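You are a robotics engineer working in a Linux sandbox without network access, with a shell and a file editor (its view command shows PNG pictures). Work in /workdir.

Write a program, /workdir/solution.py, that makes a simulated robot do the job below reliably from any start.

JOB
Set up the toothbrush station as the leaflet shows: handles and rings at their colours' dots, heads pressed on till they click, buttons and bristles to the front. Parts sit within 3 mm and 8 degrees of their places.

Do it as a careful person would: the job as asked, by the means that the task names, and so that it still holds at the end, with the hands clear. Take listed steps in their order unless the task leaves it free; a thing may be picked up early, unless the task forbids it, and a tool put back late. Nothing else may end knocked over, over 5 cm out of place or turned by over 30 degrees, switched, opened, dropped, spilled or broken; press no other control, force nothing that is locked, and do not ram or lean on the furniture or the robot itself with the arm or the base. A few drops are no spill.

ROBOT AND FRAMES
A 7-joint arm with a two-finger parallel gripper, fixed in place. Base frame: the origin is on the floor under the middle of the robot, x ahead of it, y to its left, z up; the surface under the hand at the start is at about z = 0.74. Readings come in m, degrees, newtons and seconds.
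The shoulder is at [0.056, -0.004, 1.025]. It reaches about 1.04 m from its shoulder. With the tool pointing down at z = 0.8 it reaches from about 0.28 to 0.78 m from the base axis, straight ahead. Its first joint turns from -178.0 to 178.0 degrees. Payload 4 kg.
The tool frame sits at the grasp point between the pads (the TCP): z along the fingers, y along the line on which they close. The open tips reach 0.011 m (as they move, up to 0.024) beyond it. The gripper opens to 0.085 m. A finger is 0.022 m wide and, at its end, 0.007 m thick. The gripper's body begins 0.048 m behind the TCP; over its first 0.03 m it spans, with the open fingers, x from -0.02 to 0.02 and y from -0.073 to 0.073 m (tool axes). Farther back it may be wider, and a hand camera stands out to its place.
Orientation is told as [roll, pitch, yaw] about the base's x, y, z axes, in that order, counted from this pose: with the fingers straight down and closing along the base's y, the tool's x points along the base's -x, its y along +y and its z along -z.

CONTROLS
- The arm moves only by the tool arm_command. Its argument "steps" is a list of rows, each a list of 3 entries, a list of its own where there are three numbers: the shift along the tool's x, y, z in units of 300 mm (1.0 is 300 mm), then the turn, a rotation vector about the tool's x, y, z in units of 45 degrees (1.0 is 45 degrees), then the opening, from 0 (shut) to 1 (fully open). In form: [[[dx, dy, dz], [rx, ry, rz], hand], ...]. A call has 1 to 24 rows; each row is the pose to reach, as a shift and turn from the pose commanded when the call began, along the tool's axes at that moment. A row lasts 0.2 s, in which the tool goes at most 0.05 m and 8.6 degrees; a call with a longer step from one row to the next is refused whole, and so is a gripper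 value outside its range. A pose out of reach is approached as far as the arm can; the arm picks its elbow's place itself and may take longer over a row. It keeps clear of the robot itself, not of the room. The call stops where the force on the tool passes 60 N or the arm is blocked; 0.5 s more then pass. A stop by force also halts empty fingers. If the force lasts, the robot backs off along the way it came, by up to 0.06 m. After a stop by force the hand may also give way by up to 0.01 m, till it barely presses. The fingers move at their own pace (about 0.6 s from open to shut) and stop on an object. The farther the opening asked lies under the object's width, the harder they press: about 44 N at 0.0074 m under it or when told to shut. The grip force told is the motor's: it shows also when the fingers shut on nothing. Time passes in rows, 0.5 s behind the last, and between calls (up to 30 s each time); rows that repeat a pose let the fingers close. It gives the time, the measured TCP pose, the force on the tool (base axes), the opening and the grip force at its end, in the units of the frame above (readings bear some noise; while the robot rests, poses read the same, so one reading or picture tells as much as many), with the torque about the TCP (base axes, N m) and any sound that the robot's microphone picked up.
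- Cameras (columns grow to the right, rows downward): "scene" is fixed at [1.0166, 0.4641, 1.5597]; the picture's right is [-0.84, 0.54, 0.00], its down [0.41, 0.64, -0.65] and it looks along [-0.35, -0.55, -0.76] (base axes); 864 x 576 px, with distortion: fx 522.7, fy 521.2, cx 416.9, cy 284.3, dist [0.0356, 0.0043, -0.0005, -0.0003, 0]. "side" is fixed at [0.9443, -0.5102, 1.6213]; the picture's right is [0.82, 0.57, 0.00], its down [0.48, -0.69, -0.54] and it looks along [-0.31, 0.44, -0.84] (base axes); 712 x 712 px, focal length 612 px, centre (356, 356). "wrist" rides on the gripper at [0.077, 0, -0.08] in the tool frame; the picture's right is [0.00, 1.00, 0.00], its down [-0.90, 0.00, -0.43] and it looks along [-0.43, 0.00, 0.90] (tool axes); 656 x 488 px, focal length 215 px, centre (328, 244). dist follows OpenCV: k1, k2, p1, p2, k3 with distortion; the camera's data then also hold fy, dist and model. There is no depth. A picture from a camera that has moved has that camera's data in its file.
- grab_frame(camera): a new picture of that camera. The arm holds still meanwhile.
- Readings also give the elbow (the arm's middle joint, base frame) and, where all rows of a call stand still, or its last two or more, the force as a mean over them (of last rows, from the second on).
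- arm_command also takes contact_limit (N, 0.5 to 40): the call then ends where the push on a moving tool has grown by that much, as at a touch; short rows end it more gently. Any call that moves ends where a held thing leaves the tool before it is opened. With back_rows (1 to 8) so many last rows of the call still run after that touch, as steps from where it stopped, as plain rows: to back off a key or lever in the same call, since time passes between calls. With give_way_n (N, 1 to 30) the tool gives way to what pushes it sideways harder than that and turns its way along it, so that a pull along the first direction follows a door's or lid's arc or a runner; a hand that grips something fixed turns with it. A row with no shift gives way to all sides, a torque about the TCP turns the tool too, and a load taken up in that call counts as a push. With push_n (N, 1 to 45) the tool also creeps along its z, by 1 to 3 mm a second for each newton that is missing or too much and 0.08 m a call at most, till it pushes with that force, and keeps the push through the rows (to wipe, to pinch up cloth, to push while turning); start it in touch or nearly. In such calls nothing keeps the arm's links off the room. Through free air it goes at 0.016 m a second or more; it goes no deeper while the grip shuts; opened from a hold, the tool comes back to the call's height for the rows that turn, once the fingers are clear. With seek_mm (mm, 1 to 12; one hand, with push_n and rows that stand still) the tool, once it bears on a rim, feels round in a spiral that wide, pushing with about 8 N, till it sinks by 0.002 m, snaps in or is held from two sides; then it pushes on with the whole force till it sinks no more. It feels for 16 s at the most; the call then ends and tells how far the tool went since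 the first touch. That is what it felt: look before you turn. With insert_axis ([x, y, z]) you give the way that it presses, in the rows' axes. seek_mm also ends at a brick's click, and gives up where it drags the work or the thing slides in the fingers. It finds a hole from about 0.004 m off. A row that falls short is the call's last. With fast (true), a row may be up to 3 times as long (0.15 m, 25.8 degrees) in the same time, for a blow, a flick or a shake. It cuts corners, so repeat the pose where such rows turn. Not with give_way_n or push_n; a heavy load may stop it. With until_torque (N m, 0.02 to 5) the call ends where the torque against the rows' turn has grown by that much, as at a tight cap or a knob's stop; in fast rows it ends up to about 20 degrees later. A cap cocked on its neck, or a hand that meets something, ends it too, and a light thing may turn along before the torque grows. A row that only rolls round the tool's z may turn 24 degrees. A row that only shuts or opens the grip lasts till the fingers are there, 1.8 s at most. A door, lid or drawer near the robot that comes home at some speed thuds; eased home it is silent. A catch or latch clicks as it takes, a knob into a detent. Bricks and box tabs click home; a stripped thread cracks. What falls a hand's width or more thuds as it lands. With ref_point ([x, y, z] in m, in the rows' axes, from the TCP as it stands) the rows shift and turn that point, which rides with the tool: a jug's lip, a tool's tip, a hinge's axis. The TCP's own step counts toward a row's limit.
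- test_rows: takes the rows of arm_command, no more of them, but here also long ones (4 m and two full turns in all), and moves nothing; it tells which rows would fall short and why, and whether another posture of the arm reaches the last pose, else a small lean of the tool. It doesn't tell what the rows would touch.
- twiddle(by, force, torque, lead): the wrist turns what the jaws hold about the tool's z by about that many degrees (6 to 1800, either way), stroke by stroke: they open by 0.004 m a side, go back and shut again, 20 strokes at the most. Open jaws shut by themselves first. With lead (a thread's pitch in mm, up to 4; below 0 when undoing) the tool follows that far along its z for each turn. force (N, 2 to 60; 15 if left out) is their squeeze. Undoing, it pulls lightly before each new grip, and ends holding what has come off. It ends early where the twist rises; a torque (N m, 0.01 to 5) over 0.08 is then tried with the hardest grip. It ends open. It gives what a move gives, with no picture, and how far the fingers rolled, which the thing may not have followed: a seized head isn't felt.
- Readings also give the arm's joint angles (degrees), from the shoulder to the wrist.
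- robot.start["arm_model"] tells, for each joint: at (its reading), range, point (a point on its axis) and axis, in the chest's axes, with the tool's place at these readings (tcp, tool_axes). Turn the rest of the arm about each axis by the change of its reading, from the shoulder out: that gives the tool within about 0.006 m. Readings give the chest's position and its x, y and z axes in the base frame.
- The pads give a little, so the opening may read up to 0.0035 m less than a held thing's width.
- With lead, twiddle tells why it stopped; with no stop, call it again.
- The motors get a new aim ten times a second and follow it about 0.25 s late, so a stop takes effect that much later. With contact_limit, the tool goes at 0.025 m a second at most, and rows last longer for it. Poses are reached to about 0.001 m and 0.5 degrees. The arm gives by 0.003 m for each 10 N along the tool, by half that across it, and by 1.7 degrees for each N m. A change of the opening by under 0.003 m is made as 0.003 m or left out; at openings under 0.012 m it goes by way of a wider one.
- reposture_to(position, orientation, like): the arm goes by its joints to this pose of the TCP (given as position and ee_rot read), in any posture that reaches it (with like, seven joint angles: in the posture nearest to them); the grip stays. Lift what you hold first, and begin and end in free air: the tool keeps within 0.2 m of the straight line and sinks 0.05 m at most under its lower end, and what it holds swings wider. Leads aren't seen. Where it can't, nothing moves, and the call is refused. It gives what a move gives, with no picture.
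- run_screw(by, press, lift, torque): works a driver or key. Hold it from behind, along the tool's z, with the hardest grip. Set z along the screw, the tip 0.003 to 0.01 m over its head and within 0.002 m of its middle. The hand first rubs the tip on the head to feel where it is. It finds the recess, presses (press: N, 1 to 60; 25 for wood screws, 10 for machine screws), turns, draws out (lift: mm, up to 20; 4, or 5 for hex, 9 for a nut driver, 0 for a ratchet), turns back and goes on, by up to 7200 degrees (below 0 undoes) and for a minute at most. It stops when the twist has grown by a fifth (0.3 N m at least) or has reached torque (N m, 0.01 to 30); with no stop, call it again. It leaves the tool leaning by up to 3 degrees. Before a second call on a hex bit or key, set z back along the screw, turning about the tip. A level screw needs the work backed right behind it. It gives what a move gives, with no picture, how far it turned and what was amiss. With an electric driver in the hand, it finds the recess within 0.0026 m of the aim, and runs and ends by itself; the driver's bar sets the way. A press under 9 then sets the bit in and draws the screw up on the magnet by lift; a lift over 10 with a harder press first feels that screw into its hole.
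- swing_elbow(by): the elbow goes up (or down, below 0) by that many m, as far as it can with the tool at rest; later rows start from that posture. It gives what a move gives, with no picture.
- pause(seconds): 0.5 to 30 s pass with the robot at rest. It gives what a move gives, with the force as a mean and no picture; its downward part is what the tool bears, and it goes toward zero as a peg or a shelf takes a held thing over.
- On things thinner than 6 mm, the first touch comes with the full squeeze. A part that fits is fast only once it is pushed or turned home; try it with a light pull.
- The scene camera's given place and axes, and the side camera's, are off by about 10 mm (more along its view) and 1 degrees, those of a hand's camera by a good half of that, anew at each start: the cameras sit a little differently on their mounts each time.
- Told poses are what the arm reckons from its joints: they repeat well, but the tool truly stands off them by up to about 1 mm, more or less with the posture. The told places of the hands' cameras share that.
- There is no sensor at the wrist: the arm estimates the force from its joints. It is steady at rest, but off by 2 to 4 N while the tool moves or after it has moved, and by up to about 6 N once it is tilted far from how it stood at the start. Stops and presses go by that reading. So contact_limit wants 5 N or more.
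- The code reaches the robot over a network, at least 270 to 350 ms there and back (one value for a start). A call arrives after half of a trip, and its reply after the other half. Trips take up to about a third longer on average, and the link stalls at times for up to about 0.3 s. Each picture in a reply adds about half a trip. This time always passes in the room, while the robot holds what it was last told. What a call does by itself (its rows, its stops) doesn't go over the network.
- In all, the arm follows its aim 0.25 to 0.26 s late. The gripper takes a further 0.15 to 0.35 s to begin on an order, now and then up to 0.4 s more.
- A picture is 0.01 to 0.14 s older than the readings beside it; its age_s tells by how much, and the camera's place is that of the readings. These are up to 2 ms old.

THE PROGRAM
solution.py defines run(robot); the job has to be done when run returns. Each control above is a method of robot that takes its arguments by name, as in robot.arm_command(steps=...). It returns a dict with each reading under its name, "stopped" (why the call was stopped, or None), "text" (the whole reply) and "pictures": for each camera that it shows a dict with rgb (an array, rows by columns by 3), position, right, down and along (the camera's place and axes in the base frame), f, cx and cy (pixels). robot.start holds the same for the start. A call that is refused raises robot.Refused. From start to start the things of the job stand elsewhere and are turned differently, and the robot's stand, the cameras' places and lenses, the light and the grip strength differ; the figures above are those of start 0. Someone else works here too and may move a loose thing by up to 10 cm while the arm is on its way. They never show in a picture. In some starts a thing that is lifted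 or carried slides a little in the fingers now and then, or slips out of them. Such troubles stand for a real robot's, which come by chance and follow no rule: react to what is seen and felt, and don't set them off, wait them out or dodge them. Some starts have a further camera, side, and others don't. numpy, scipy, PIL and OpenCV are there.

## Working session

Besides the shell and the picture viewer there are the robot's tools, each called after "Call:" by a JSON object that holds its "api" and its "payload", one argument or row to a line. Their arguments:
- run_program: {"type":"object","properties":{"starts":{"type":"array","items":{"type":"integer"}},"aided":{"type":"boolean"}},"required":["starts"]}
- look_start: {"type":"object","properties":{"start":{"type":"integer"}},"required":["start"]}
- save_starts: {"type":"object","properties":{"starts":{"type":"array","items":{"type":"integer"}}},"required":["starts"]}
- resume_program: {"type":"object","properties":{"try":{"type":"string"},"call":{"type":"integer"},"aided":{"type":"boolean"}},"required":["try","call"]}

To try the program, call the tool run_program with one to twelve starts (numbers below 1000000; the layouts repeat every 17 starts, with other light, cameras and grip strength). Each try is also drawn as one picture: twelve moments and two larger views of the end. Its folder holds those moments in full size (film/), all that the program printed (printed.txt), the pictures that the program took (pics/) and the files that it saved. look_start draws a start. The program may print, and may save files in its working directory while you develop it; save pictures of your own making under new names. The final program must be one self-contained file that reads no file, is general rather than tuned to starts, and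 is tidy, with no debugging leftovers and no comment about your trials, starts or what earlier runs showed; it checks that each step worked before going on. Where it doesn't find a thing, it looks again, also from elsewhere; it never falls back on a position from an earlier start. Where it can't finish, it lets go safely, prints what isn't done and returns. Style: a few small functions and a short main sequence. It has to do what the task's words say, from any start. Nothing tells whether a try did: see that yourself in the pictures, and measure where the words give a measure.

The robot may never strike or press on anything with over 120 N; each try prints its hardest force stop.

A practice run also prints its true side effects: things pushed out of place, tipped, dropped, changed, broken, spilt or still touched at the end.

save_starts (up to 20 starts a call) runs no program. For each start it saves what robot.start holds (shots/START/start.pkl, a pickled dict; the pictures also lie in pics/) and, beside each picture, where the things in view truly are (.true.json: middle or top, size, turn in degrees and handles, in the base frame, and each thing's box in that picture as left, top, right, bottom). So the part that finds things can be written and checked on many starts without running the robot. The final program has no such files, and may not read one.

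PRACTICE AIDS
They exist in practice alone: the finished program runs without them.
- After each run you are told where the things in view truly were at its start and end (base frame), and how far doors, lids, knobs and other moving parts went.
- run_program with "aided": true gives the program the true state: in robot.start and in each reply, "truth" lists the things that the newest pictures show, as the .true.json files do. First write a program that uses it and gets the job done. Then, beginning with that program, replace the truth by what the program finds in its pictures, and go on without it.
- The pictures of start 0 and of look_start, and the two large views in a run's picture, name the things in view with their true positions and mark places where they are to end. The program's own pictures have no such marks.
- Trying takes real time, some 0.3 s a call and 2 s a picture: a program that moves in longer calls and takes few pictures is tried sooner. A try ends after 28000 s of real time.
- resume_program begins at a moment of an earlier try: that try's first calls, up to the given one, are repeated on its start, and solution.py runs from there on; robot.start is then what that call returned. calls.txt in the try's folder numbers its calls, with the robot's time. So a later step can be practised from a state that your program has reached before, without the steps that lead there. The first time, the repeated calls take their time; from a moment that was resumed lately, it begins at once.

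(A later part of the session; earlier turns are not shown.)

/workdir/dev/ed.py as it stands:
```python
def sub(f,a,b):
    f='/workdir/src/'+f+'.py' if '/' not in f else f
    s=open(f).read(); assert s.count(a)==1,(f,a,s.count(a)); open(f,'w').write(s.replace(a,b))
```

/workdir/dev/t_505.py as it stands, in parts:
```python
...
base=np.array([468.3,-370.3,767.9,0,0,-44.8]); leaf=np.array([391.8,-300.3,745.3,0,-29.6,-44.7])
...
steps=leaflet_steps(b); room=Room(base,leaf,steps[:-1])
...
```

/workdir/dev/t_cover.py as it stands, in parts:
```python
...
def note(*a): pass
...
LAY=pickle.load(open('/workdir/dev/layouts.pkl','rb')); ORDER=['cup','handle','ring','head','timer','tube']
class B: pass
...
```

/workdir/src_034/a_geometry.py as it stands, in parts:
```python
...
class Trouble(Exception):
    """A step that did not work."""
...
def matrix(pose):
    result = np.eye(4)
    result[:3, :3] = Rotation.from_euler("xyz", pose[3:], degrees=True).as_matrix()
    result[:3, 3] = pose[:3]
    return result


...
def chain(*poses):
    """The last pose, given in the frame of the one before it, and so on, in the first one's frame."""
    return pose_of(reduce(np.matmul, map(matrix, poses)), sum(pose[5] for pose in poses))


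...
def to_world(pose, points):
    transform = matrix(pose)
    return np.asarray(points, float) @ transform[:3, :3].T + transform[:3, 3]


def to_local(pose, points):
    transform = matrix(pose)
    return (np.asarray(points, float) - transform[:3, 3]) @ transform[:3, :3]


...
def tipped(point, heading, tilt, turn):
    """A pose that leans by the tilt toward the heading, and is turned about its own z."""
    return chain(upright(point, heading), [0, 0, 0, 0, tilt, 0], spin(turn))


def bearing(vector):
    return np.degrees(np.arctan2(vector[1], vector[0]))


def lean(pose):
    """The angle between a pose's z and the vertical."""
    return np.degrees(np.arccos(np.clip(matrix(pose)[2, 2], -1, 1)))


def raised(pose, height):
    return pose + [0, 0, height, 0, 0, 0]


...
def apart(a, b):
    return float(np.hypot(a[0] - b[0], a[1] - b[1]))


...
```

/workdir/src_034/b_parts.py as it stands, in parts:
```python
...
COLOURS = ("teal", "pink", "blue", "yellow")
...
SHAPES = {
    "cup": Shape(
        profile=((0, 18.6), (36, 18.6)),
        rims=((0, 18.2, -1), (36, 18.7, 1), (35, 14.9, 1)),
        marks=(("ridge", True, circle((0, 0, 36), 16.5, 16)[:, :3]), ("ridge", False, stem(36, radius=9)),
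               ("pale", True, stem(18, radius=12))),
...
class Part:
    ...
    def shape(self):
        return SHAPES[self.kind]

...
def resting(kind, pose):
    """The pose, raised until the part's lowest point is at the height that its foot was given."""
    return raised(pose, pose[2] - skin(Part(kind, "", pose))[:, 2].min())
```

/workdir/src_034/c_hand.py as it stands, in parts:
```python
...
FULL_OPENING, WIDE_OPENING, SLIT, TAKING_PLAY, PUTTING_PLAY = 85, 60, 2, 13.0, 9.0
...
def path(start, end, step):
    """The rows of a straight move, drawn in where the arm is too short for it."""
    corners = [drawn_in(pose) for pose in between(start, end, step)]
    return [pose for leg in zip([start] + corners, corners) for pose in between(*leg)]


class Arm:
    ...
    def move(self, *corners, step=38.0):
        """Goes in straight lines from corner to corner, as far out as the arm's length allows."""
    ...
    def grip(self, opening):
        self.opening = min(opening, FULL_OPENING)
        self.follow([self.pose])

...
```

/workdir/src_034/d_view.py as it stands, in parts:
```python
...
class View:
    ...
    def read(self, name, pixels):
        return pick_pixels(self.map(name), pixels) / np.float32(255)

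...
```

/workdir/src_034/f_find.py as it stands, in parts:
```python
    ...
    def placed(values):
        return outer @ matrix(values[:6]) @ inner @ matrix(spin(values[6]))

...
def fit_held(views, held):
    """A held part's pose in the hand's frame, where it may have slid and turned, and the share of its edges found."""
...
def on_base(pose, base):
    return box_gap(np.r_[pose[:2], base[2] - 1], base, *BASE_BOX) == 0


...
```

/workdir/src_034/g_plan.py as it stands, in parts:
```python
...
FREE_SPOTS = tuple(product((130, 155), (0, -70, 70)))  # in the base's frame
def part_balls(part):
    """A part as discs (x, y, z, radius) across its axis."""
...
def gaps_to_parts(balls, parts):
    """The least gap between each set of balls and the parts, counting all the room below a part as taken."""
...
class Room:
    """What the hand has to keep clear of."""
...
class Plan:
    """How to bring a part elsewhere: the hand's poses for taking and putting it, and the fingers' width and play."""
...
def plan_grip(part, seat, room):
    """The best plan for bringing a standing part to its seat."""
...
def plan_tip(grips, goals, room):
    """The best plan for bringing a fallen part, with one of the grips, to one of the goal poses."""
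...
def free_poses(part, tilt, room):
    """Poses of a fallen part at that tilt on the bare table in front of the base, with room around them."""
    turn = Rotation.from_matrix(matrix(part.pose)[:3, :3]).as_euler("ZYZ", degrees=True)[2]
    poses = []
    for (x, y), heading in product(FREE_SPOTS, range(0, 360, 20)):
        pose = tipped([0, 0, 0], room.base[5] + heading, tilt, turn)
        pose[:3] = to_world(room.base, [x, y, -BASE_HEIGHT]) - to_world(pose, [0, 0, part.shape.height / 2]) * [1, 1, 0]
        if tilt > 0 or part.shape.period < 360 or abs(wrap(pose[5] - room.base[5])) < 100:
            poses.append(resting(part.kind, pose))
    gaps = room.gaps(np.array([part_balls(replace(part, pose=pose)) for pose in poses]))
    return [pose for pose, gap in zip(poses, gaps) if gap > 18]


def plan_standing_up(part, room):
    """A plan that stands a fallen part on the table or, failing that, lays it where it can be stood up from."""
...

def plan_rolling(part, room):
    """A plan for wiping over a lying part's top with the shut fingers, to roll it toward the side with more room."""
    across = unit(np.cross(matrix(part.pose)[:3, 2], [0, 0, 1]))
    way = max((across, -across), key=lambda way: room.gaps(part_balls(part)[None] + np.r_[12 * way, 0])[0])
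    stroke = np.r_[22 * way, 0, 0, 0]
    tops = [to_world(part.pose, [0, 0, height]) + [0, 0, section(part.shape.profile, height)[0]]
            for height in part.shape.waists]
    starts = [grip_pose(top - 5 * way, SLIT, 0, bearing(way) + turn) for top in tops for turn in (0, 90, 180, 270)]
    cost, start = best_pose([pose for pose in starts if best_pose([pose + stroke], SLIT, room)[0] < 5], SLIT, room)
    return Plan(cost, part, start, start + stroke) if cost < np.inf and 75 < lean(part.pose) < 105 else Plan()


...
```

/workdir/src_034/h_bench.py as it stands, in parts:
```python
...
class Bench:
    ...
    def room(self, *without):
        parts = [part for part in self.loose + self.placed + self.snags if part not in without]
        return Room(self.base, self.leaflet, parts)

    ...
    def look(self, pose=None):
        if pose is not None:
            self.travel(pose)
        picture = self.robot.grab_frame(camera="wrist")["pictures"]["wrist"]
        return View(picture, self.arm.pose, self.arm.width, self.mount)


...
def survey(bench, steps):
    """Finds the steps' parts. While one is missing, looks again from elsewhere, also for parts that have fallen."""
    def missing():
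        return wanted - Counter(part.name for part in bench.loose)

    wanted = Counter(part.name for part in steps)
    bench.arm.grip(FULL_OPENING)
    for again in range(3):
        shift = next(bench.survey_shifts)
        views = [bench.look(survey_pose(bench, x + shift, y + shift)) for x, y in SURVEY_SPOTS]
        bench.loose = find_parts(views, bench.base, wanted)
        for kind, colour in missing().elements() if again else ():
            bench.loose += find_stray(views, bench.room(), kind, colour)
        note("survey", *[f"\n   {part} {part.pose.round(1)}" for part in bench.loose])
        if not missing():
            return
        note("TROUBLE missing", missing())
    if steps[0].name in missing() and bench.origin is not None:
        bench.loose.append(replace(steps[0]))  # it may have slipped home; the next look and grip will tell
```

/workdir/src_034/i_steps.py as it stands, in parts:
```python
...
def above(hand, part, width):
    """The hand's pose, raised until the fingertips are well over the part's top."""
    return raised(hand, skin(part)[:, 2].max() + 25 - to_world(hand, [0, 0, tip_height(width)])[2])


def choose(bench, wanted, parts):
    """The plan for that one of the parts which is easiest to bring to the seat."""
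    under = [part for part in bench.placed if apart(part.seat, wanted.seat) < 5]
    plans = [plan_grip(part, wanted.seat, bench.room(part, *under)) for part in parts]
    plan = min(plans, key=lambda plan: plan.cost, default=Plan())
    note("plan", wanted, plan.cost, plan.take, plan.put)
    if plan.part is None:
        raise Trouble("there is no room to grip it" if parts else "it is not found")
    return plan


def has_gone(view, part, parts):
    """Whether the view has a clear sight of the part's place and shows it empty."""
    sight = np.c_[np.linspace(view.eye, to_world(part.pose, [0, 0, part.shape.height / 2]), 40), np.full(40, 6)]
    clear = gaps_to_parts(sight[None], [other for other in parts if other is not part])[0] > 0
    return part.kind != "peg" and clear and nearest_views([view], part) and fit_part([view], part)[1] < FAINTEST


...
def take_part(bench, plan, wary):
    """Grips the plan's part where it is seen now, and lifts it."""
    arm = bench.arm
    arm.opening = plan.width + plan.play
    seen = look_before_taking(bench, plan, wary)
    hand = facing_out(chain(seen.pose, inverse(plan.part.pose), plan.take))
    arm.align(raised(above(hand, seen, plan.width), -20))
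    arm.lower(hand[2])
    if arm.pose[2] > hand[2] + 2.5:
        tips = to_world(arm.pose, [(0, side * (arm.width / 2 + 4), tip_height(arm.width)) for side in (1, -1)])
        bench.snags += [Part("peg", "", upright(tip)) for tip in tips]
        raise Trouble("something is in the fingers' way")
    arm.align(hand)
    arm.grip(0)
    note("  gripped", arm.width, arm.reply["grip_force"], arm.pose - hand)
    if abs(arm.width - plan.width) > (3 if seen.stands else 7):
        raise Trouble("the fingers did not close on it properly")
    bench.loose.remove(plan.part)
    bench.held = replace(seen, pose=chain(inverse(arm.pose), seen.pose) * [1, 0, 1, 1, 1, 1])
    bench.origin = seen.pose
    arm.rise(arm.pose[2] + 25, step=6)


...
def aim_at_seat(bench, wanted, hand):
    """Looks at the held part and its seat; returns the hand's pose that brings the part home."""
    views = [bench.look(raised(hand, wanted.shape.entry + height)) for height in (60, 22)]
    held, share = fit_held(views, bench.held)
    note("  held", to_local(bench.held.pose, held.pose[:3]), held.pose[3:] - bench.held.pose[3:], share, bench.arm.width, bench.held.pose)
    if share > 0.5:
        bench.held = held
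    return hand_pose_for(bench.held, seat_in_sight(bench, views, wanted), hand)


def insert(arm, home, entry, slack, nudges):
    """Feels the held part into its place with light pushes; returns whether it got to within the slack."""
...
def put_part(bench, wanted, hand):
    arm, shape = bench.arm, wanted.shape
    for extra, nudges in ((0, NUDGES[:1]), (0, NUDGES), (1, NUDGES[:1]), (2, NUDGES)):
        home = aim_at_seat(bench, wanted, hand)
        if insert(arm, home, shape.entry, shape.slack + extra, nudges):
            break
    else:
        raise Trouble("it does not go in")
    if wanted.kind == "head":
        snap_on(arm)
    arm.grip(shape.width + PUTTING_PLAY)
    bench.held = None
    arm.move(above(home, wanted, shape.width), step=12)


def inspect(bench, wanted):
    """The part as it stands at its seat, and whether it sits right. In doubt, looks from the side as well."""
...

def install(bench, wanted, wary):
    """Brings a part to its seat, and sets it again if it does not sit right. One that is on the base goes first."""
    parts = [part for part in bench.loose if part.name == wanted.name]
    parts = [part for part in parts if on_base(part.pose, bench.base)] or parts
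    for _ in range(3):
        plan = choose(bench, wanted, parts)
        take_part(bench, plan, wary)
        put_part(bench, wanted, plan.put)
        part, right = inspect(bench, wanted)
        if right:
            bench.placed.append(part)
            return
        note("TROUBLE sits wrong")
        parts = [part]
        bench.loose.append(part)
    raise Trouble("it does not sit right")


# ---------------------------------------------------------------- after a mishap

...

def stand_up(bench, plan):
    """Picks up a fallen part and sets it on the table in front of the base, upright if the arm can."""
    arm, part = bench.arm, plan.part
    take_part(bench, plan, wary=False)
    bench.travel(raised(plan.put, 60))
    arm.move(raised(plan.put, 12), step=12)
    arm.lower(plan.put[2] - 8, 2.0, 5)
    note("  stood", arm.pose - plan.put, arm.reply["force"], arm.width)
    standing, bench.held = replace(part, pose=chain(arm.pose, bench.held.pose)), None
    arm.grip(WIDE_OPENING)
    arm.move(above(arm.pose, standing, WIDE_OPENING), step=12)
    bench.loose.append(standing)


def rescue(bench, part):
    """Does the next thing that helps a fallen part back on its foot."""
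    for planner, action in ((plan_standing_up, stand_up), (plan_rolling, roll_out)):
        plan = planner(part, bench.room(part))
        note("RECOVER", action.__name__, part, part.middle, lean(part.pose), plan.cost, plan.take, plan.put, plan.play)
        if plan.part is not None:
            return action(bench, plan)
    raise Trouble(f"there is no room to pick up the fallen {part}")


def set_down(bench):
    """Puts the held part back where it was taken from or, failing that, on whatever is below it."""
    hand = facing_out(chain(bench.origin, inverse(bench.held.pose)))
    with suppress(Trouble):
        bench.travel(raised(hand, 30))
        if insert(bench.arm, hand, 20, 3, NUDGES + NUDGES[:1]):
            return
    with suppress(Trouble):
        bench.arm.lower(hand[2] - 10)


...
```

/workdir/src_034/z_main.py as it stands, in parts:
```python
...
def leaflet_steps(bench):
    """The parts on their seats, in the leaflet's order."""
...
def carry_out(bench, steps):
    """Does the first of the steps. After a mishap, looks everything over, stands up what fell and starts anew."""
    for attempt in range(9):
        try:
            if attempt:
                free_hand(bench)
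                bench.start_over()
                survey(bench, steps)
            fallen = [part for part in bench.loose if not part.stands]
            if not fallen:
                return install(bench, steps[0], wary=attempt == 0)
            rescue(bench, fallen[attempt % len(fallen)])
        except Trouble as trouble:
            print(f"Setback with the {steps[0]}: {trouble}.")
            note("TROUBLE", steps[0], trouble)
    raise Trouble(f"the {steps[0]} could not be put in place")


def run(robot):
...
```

```bash
cd /workdir && python3 - <<'EOF'
import sys; sys.path.insert(0,'dev')
from ed import sub
s=open('src/i_steps.py').read()
a=s.index('def choose('); b=s.index('def has_gone(')
s=s[:a]+'''def choose(bench, wanted, parts):
    """The plan for the standing part that is easiest to bring to the seat. One that is on the base goes first."""
    parts = [part for part in parts if part.name == wanted.name and part.stands]
    parts = [part for part in parts if on_base(part.pose, bench.base)] or parts
    under = [part for part in bench.placed if apart(part.seat, wanted.seat) < 5]
    plans = [plan_grip(part, wanted.seat, bench.room(part, *under)) for part in parts]
    return min(plans, key=lambda plan: plan.cost, default=Plan())


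'''+s[b:]
a=s.index('def install('); b=s.index('# ---------------------------------------------------------------- after a mishap')
s=s[:a]+'''def install(bench, wanted, plan, wary):
    """Brings the plan's part to its seat, and sets it again if it does not sit right."""
    for _ in range(3):
        note("plan", wanted, plan.cost, plan.take, plan.put)
        if plan.part is None:
            raise Trouble("it is not found, or there is no room to grip it")
        take_part(bench, plan, wary)
        put_part(bench, wanted, plan.put)
        part, right = inspect(bench, wanted)
        if right:
            bench.placed.append(part)
            return
        note("TROUBLE sits wrong")
        bench.loose.append(part)
        plan = choose(bench, wanted, [part])
    raise Trouble("it does not sit right")


'''+s[b:]
a=s.index('def rescue('); b=s.index('def set_down(')
s=s[:a]+'''def make_way(bench, wanted, stuck):
    """Stands up a fallen part or, if the job is stuck, makes room for the wanted one. Returns whether it did either."""
    fallen = [part for part in bench.loose if not part.stands]
    remedies = [(plan_standing_up, set_on_table, part) for part in fallen]
    if stuck:
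        remedies += [(plan_clearing, set_on_table, part) for part in bench.loose if part.name == wanted.name]
        remedies += [(plan_rolling, roll_out, part) for part in fallen]
    for planner, action, part in remedies:
        plan = planner(part, bench.room(part))
        note("RECOVER", planner.__name__, part, part.middle, lean(part.pose), plan.part, plan.cost, plan.take, plan.put, plan.play)
        if plan.part is not None:
            action(bench, plan)
            return True
    return False


'''+s[b:]
open('src/i_steps.py','w').write(s)
sub('i_steps','''def stand_up(bench, plan):
    """Picks up a fallen part and sets it on the table in front of the base, upright if the arm can."""''','''def set_on_table(bench, plan):
    """Picks up the plan's part and sets it on the table in front of the base."""''')
sub('i_steps','''    standing, bench.held = replace(part, pose=chain(arm.pose, bench.held.pose)), None
    arm.grip(WIDE_OPENING)
    arm.move(above(arm.pose, standing, WIDE_OPENING), step=12)
    bench.loose.append(standing)
''','''    part, bench.held = replace(plan.part, pose=chain(arm.pose, bench.held.pose)), None
    arm.grip(WIDE_OPENING)
    arm.move(above(arm.pose, part, WIDE_OPENING), step=12)
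    bench.loose.append(part)
''')
sub('i_steps','    arm, part = bench.arm, plan.part\n    take_part','    arm = bench.arm\n    take_part')
sub('i_steps','''    """Looks at the held part and its seat; returns the hand's pose that brings the part home."""
    views = [bench.look(raised(hand, wanted.shape.entry + height)) for height in (60, 22)]
    held, share = fit_held(views, bench.held)
    note("  held", to_local(bench.held.pose, held.pose[:3]), held.pose[3:] - bench.held.pose[3:], share, bench.arm.width, bench.held.pose)
    if share > 0.5:
        bench.held = held
''','''    """Looks at the held part and its seat, again if in doubt; returns the hand's pose that brings the part home."""
    for _ in range(3):
        views = [bench.look(raised(hand, wanted.shape.entry + height)) for height in (60, 22)]
        held, share = fit_held(views, bench.held)
        note("  held", to_local(bench.held.pose, held.pose[:3]), held.pose[3:] - bench.held.pose[3:], share, bench.arm.width, bench.held.pose)
        if share > 0.5:
            bench.held = held
            break
''')
sub('i_steps','''        if insert(arm, home, shape.entry, shape.slack + extra, nudges):
            break
''','''        sunk = insert(arm, home, shape.entry, shape.slack + extra, nudges)
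        beside_shaft = wanted.kind == "head" and arm.pose[2] < home[2] - 1  # on the shaft, it would need a press
        if sunk and not beside_shaft:
            break
''')
sub('z_main','''    for attempt in range(9):''','''    for attempt in range(12):''')
sub('z_main','''            fallen = [part for part in bench.loose if not part.stands]
            if not fallen:
                return install(bench, steps[0], wary=attempt == 0)
            rescue(bench, fallen[attempt % len(fallen)])
''','''            plan = choose(bench, steps[0], bench.loose)
            if not make_way(bench, steps[0], stuck=plan.part is None):
                return install(bench, steps[0], plan, wary=attempt == 0)
''')
sub('h_bench','''        bench.loose.append(replace(steps[0]))  # it may have slipped home; the next look and grip will tell
''','''        bench.loose.append(replace(steps[0]))  # it may have slipped home; the next look and grip will tell
        bench.origin = None
''')
sub('g_plan','''    """Poses of a fallen part at that tilt on the bare table in front of the base, with room around them."""
    turn = Rotation.from_matrix(matrix(part.pose)[:3, :3]).as_euler("ZYZ", degrees=True)[2]
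    poses = []
    for (x, y), heading in product(FREE_SPOTS, range(0, 360, 20)):''','''    """Poses of a part at that tilt on the bare table in front of the base, with room around them."""
    turn, poses = bearing(matrix(part.pose)[2, :2] * [-1, 1]), []
    for (x, y), heading in product(FREE_SPOTS, range(0, 360, 15)):''')
sub('g_plan','''def plan_rolling(''','''def plan_clearing(part, room):
    """A plan that sets aside one of the loose parts that stand close to this one, the closest first."""
    def gap(other):
        return gaps_to_parts(part_balls(part)[None], [other])[0]

    loose = [other for other in room.parts if other.stands and other.seat is None and other.kind != "peg"]
    for other in sorted((other for other in loose if gap(other) < 45), key=gap):
        rest = replace(room, parts=[part] + [each for each in room.parts if each is not other])
        goals = [pose for pose in free_poses(other, 0, rest) if apart(pose, part.middle) > 100]
        plan = plan_tip([plan_grip(other, other.pose, rest)], goals, rest)
        if plan.part is not None:
            return plan
    return Plan()


def plan_rolling(''')
EOF
dev/build.sh final; python3 dev/lint.py; cd dev; python3 t_505.py | sed '/----/,$d' | tail -22
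```

```text
1529 solution.py
long fit_edges 30
undefined []
160 functions
3.1 [ 587. -439.  769.    0.  -10.   -6.] 7 29.0
3.4 [ 574. -438.  769.    0.    0.   -6.] 13.0 27.7
4.6 [ 587. -439.  773.    0.  -10.   -6.] 7 29.0
4.9 [ 588. -439.  772.    0.    0.   -6.] 7 29.0
5.1 [ 574. -438.  769.    0.    0.   -6.] 7 27.7
7.0 [ 574. -438.  773.    0.    0.   -6.] 7 27.7
inf None 13.0 29.0
inf None 7 29.0
inf None 7 29.0
132 0.2369837760925293
30 11 0.7531867027282715
1.5 [155. -70. -14.] -60 144 0.7 inf
1.6 [155.  -0. -14.] 60 144 0.8 inf
1.7 [155.  -0. -14.] -60 144 0.8 inf
1.8 [155.  70. -14.] 60 144 1.2 inf
1.9 [155. -70. -14.] 60 144 0.8 inf
2.0 [155.  70. -14.] 75 144 1.0 inf
2.0 [155.  70. -14.] -60 144 1.0 inf
2.1 [155. -70. -14.] -75 144 1.1 inf
2.2 [155.  -0. -14.] 75 144 1.1 inf
2.5 [155.  -0. -14.] -75 144 1.4 inf
2.7 [155. -70. -14.] 75 144 1.7 inf
```

```bash
cd /workdir/dev && cat > t_open.py <<'EOF'
# coverage for parts lying in the open, for several FREE_SPOTS sets
from t_cover import *
import t_cover as T
sets={'130,155':(130,155),'130,142':(130,142),'130,142,155':(130,142,155)}
for kind in sys.argv[1].split(','):
    res={k:[0,0.0] for k in sets}; n=0
    for s in (12,14,15,0,5,9):
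        base,leaf,P=LAY[s]; b=B(); b.base=base; b.colours=list(COLOURS); steps=leaflet_steps(b)
        i=max(k for k,t in enumerate(steps) if t.kind==kind); room=Room(base,leaf,steps[:i])
        for h,spot in ((0,(60,-230)),(30,(160,60)),(180,(60,230)),(90,(125,0)),(-140,(90,-200))):
            pose=tipped([0,0,0],base[5]+h,{'tube':95,'head':93}.get(kind,89),0 if kind=='tube' else 70*h+40)
            pose[:3]=to_world(base,[*spot,-28])-to_world(pose,[0,0,SHAPES[kind].height/2])*[1,1,0]
            f=Part(kind,'',resting(kind,pose)); n+=1; r=[]
            for k,xs in sets.items():
                g=plan_standing_up.__globals__; g['FREE_SPOTS']=tuple(product(xs,(0,-70,70))); t=time.time()
                ok=plan_standing_up(f,room).part is not None; res[k][0]+=ok; res[k][1]+=time.time()-t; r.append(int(ok))
            if not all(r): print('  ',kind,s,h,spot,r,flush=True)
    print(kind,n,{k:(v[0],round(v[1])) for k,v in res.items()},flush=True)
EOF
(OMP_NUM_THREADS=1 timeout 570 python3 t_open.py tube,timer > /tmp/c1.txt 2>&1 &) ; OMP_NUM_THREADS=1 timeout 570 python3 t_open.py handle,head; cat /tmp/c1.txt
```

```text
handle 30 {'130,155': (30, 138), '130,142': (30, 82), '130,142,155': (30, 154)}
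   tube 12 0 (60, -230) [0, 1, 1]
   tube 12 30 (160, 60) [0, 1, 1]
```

```bash
cd /workdir/dev && sleep 5; cat /tmp/c1.txt; pgrep -f t_open; cat > /tmp/prof.py <<'EOF'
import sys; sys.path.insert(0,'/workdir/dev')
from t_cover import *
import cProfile,pstats
base,leaf,P=LAY[14]; b=B(); b.base=base; b.colours=list(COLOURS); steps=leaflet_steps(b); room=Room(base,leaf,steps[:15])
pose=tipped([0,0,0],base[5]+0,93,40); pose[:3]=to_world(base,[60,-230,-28]); f=Part('head','',resting('head',pose))
cProfile.run('p=plan_standing_up(f,room)','/tmp/p.out'); print(p.cost,p.take,p.put)
pstats.Stats('/tmp/p.out').sort_stats('cumtime').print_stats(16)
EOF
OMP_NUM_THREADS=1 timeout 400 python3 /tmp/prof.py | cut -c1-150 | grep -v '^$' | head -30
```

```text
   tube 12 0 (60, -230) [0, 1, 1]
   tube 12 30 (160, 60) [0, 1, 1]
1.9204944308823206 [ 667.9832126  -209.94035753  769.96201735    0.            0.            0.2       ] [748.11673395  43.92439609 766.27546029  -0. 
Sun Dec 27 11:33:50 2026    /tmp/p.out
         34437890 function calls (34437882 primitive calls) in 29.355 seconds
   Ordered by: cumulative time
   List reduced from 183 to 16 due to restriction <16>
   ncalls  tottime  percall  cumtime  percall filename:lineno(function)
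        1    0.000    0.000   29.359   29.359 {built-in method builtins.exec}
        1    0.000    0.000   29.359   29.359 <string>:1(<module>)
        1    0.000    0.000   29.359   29.359 SRC:1110(plan_standing_up)
       38    0.001    0.000   26.248    0.691 SRC:1112(standing_up)
        1    0.000    0.000   25.750   25.750 {built-in method builtins.next}
        2    0.001    0.000   25.750   12.875 SRC:1122(<genexpr>)
      128    0.103    0.001   19.063    0.149 SRC:1085(plan_tip)
   141972    2.584    0.000   10.812    0.000 SRC:34(pose_of)
     4224    0.057    0.000    9.732    0.002 SRC:1033(best_pose)
    73794    0.104    0.000    9.599    0.000 SRC:40(chain)
     1436    0.019    0.000    8.423    0.006 SRC:1002(gaps)
     1436    0.648    0.000    8.219    0.006 SRC:980(gaps_to_parts)
       39    0.041    0.001    7.750    0.199 SRC:1069(fallen_grips)
    24648    0.971    0.000    7.306    0.000 SRC:965(part_balls)
    68178    0.113    0.000    7.148    0.000 SRC:45(inverse)
   389797    4.422    0.000    6.332    0.000 SRC:27(matrix)
```

```bash
cd /workdir && ls && ls src dev && grep -n "FREE_SPOTS" src/*.py && wc -l src/*.py solution.py && cat dev/build.sh
```

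```text
__pycache__
dev
pics
runs
shots
solution.py
solution_013.py
solution_027.py
solution_031.py
src
src_012
src_013
src_016
src_021
src_027
src_031
src_034
start0
v
dev:
after.txt
arm0.py
before.txt
build.sh
case0.pkl
case1.pkl
case10.pkl
case11.pkl
case12.pkl
case13.pkl
case14.pkl
case15.pkl
case16.pkl
case17.pkl
case18.pkl
case19.pkl
case2.pkl
case20.pkl
case21.pkl
case22.pkl
case23.pkl
case24.pkl
case25.pkl
case26.pkl
case3.pkl
case4.pkl
case5.pkl
case6.pkl
case7.pkl
case8.pkl
case9.pkl
col0.py
drop.py
ed.py
ends.py
fallen0.pkl
fallen4.pkl
fallen6.pkl
fallen7.pkl
fit0.py
fit1.py
fit2.py
g.py
hand0.py
hook.py
layout0.pkl
layout1.pkl
layout10.pkl
layout11.pkl
layout12.pkl
layout13.pkl
layout14.pkl
layout15.pkl
layout16.pkl
layout2.pkl
layout3.pkl
layout4.pkl
layout5.pkl
layout6.pkl
layout7.pkl
layout8.pkl
layout9.pkl
layouts.pkl
lib.py
light.npy
lint.py
m1.npy
m14_0.npy
m14_1.npy
m14_2.npy
m_106.py
m_drops.py
m_party.py
m_resume.py
m_roll.py
m_why.py
main_phys.py
main_phys2.py
main_survey.py
mk_layouts.py
mklay.py
mkresume.py
mkset.py
o1.txt
o2.txt
o3.txt
pic.py
rect.py
rep.py
replay.py
runset.sh
shares.py
sheet.py
stats.py
t_216.py
t_25.py
t_29.py
t_505.py
t_all.py
t_base.py
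t_base2.py
t_base3.py
t_blur.py
t_case.py
t_check.py
t_cover.py
t_dims.py
t_exp.py
t_fallen.py
t_false.py
t_find.py
t_front.py
t_h.py
t_held.py
t_leaf.py
t_leaf2.py
t_leaf3.py
t_light.py
t_miss.py
t_open.py
t_over.py
t_plan.py
t_ring.py
t_rows.py
t_survey.py
t_timer.py
t_tip.py
t_truth.py
t_x.py
top.py
tune.py
x_fallen.py

src:
a_geometry.py
b_parts.py
c_hand.py
d_view.py
e_base.py
f_find.py
g_plan.py
h_bench.py
i_steps.py
z_main.py
src/g_plan.py:3:FREE_SPOTS = tuple(product((130, 155), (0, -70, 70)))  # in the base's frame
src/g_plan.py:142:    for (x, y), heading in product(FREE_SPOTS, range(0, 360, 15)):
   127 src/a_geometry.py
   190 src/b_parts.py
   176 src/c_hand.py
   209 src/d_view.py
    54 src/e_base.py
   203 src/f_find.py
   202 src/g_plan.py
   111 src/h_bench.py
   234 src/i_steps.py
    43 src/z_main.py
  1529 solution.py
  3078 total
#!/bin/bash
# usage: build.sh final | build.sh [extra files...]
cd /workdir
if [ "$1" = final ]; then cat src/[a-z]_*.py | grep -v '^\s*note(' > solution.py
else cat src/[a-z]_*.py "$@" dev/hook.py > solution.py; fi
python3 -m py_compile solution.py && wc -l solution.py; python3 -m pyflakes solution.py 2>/dev/null | head
```

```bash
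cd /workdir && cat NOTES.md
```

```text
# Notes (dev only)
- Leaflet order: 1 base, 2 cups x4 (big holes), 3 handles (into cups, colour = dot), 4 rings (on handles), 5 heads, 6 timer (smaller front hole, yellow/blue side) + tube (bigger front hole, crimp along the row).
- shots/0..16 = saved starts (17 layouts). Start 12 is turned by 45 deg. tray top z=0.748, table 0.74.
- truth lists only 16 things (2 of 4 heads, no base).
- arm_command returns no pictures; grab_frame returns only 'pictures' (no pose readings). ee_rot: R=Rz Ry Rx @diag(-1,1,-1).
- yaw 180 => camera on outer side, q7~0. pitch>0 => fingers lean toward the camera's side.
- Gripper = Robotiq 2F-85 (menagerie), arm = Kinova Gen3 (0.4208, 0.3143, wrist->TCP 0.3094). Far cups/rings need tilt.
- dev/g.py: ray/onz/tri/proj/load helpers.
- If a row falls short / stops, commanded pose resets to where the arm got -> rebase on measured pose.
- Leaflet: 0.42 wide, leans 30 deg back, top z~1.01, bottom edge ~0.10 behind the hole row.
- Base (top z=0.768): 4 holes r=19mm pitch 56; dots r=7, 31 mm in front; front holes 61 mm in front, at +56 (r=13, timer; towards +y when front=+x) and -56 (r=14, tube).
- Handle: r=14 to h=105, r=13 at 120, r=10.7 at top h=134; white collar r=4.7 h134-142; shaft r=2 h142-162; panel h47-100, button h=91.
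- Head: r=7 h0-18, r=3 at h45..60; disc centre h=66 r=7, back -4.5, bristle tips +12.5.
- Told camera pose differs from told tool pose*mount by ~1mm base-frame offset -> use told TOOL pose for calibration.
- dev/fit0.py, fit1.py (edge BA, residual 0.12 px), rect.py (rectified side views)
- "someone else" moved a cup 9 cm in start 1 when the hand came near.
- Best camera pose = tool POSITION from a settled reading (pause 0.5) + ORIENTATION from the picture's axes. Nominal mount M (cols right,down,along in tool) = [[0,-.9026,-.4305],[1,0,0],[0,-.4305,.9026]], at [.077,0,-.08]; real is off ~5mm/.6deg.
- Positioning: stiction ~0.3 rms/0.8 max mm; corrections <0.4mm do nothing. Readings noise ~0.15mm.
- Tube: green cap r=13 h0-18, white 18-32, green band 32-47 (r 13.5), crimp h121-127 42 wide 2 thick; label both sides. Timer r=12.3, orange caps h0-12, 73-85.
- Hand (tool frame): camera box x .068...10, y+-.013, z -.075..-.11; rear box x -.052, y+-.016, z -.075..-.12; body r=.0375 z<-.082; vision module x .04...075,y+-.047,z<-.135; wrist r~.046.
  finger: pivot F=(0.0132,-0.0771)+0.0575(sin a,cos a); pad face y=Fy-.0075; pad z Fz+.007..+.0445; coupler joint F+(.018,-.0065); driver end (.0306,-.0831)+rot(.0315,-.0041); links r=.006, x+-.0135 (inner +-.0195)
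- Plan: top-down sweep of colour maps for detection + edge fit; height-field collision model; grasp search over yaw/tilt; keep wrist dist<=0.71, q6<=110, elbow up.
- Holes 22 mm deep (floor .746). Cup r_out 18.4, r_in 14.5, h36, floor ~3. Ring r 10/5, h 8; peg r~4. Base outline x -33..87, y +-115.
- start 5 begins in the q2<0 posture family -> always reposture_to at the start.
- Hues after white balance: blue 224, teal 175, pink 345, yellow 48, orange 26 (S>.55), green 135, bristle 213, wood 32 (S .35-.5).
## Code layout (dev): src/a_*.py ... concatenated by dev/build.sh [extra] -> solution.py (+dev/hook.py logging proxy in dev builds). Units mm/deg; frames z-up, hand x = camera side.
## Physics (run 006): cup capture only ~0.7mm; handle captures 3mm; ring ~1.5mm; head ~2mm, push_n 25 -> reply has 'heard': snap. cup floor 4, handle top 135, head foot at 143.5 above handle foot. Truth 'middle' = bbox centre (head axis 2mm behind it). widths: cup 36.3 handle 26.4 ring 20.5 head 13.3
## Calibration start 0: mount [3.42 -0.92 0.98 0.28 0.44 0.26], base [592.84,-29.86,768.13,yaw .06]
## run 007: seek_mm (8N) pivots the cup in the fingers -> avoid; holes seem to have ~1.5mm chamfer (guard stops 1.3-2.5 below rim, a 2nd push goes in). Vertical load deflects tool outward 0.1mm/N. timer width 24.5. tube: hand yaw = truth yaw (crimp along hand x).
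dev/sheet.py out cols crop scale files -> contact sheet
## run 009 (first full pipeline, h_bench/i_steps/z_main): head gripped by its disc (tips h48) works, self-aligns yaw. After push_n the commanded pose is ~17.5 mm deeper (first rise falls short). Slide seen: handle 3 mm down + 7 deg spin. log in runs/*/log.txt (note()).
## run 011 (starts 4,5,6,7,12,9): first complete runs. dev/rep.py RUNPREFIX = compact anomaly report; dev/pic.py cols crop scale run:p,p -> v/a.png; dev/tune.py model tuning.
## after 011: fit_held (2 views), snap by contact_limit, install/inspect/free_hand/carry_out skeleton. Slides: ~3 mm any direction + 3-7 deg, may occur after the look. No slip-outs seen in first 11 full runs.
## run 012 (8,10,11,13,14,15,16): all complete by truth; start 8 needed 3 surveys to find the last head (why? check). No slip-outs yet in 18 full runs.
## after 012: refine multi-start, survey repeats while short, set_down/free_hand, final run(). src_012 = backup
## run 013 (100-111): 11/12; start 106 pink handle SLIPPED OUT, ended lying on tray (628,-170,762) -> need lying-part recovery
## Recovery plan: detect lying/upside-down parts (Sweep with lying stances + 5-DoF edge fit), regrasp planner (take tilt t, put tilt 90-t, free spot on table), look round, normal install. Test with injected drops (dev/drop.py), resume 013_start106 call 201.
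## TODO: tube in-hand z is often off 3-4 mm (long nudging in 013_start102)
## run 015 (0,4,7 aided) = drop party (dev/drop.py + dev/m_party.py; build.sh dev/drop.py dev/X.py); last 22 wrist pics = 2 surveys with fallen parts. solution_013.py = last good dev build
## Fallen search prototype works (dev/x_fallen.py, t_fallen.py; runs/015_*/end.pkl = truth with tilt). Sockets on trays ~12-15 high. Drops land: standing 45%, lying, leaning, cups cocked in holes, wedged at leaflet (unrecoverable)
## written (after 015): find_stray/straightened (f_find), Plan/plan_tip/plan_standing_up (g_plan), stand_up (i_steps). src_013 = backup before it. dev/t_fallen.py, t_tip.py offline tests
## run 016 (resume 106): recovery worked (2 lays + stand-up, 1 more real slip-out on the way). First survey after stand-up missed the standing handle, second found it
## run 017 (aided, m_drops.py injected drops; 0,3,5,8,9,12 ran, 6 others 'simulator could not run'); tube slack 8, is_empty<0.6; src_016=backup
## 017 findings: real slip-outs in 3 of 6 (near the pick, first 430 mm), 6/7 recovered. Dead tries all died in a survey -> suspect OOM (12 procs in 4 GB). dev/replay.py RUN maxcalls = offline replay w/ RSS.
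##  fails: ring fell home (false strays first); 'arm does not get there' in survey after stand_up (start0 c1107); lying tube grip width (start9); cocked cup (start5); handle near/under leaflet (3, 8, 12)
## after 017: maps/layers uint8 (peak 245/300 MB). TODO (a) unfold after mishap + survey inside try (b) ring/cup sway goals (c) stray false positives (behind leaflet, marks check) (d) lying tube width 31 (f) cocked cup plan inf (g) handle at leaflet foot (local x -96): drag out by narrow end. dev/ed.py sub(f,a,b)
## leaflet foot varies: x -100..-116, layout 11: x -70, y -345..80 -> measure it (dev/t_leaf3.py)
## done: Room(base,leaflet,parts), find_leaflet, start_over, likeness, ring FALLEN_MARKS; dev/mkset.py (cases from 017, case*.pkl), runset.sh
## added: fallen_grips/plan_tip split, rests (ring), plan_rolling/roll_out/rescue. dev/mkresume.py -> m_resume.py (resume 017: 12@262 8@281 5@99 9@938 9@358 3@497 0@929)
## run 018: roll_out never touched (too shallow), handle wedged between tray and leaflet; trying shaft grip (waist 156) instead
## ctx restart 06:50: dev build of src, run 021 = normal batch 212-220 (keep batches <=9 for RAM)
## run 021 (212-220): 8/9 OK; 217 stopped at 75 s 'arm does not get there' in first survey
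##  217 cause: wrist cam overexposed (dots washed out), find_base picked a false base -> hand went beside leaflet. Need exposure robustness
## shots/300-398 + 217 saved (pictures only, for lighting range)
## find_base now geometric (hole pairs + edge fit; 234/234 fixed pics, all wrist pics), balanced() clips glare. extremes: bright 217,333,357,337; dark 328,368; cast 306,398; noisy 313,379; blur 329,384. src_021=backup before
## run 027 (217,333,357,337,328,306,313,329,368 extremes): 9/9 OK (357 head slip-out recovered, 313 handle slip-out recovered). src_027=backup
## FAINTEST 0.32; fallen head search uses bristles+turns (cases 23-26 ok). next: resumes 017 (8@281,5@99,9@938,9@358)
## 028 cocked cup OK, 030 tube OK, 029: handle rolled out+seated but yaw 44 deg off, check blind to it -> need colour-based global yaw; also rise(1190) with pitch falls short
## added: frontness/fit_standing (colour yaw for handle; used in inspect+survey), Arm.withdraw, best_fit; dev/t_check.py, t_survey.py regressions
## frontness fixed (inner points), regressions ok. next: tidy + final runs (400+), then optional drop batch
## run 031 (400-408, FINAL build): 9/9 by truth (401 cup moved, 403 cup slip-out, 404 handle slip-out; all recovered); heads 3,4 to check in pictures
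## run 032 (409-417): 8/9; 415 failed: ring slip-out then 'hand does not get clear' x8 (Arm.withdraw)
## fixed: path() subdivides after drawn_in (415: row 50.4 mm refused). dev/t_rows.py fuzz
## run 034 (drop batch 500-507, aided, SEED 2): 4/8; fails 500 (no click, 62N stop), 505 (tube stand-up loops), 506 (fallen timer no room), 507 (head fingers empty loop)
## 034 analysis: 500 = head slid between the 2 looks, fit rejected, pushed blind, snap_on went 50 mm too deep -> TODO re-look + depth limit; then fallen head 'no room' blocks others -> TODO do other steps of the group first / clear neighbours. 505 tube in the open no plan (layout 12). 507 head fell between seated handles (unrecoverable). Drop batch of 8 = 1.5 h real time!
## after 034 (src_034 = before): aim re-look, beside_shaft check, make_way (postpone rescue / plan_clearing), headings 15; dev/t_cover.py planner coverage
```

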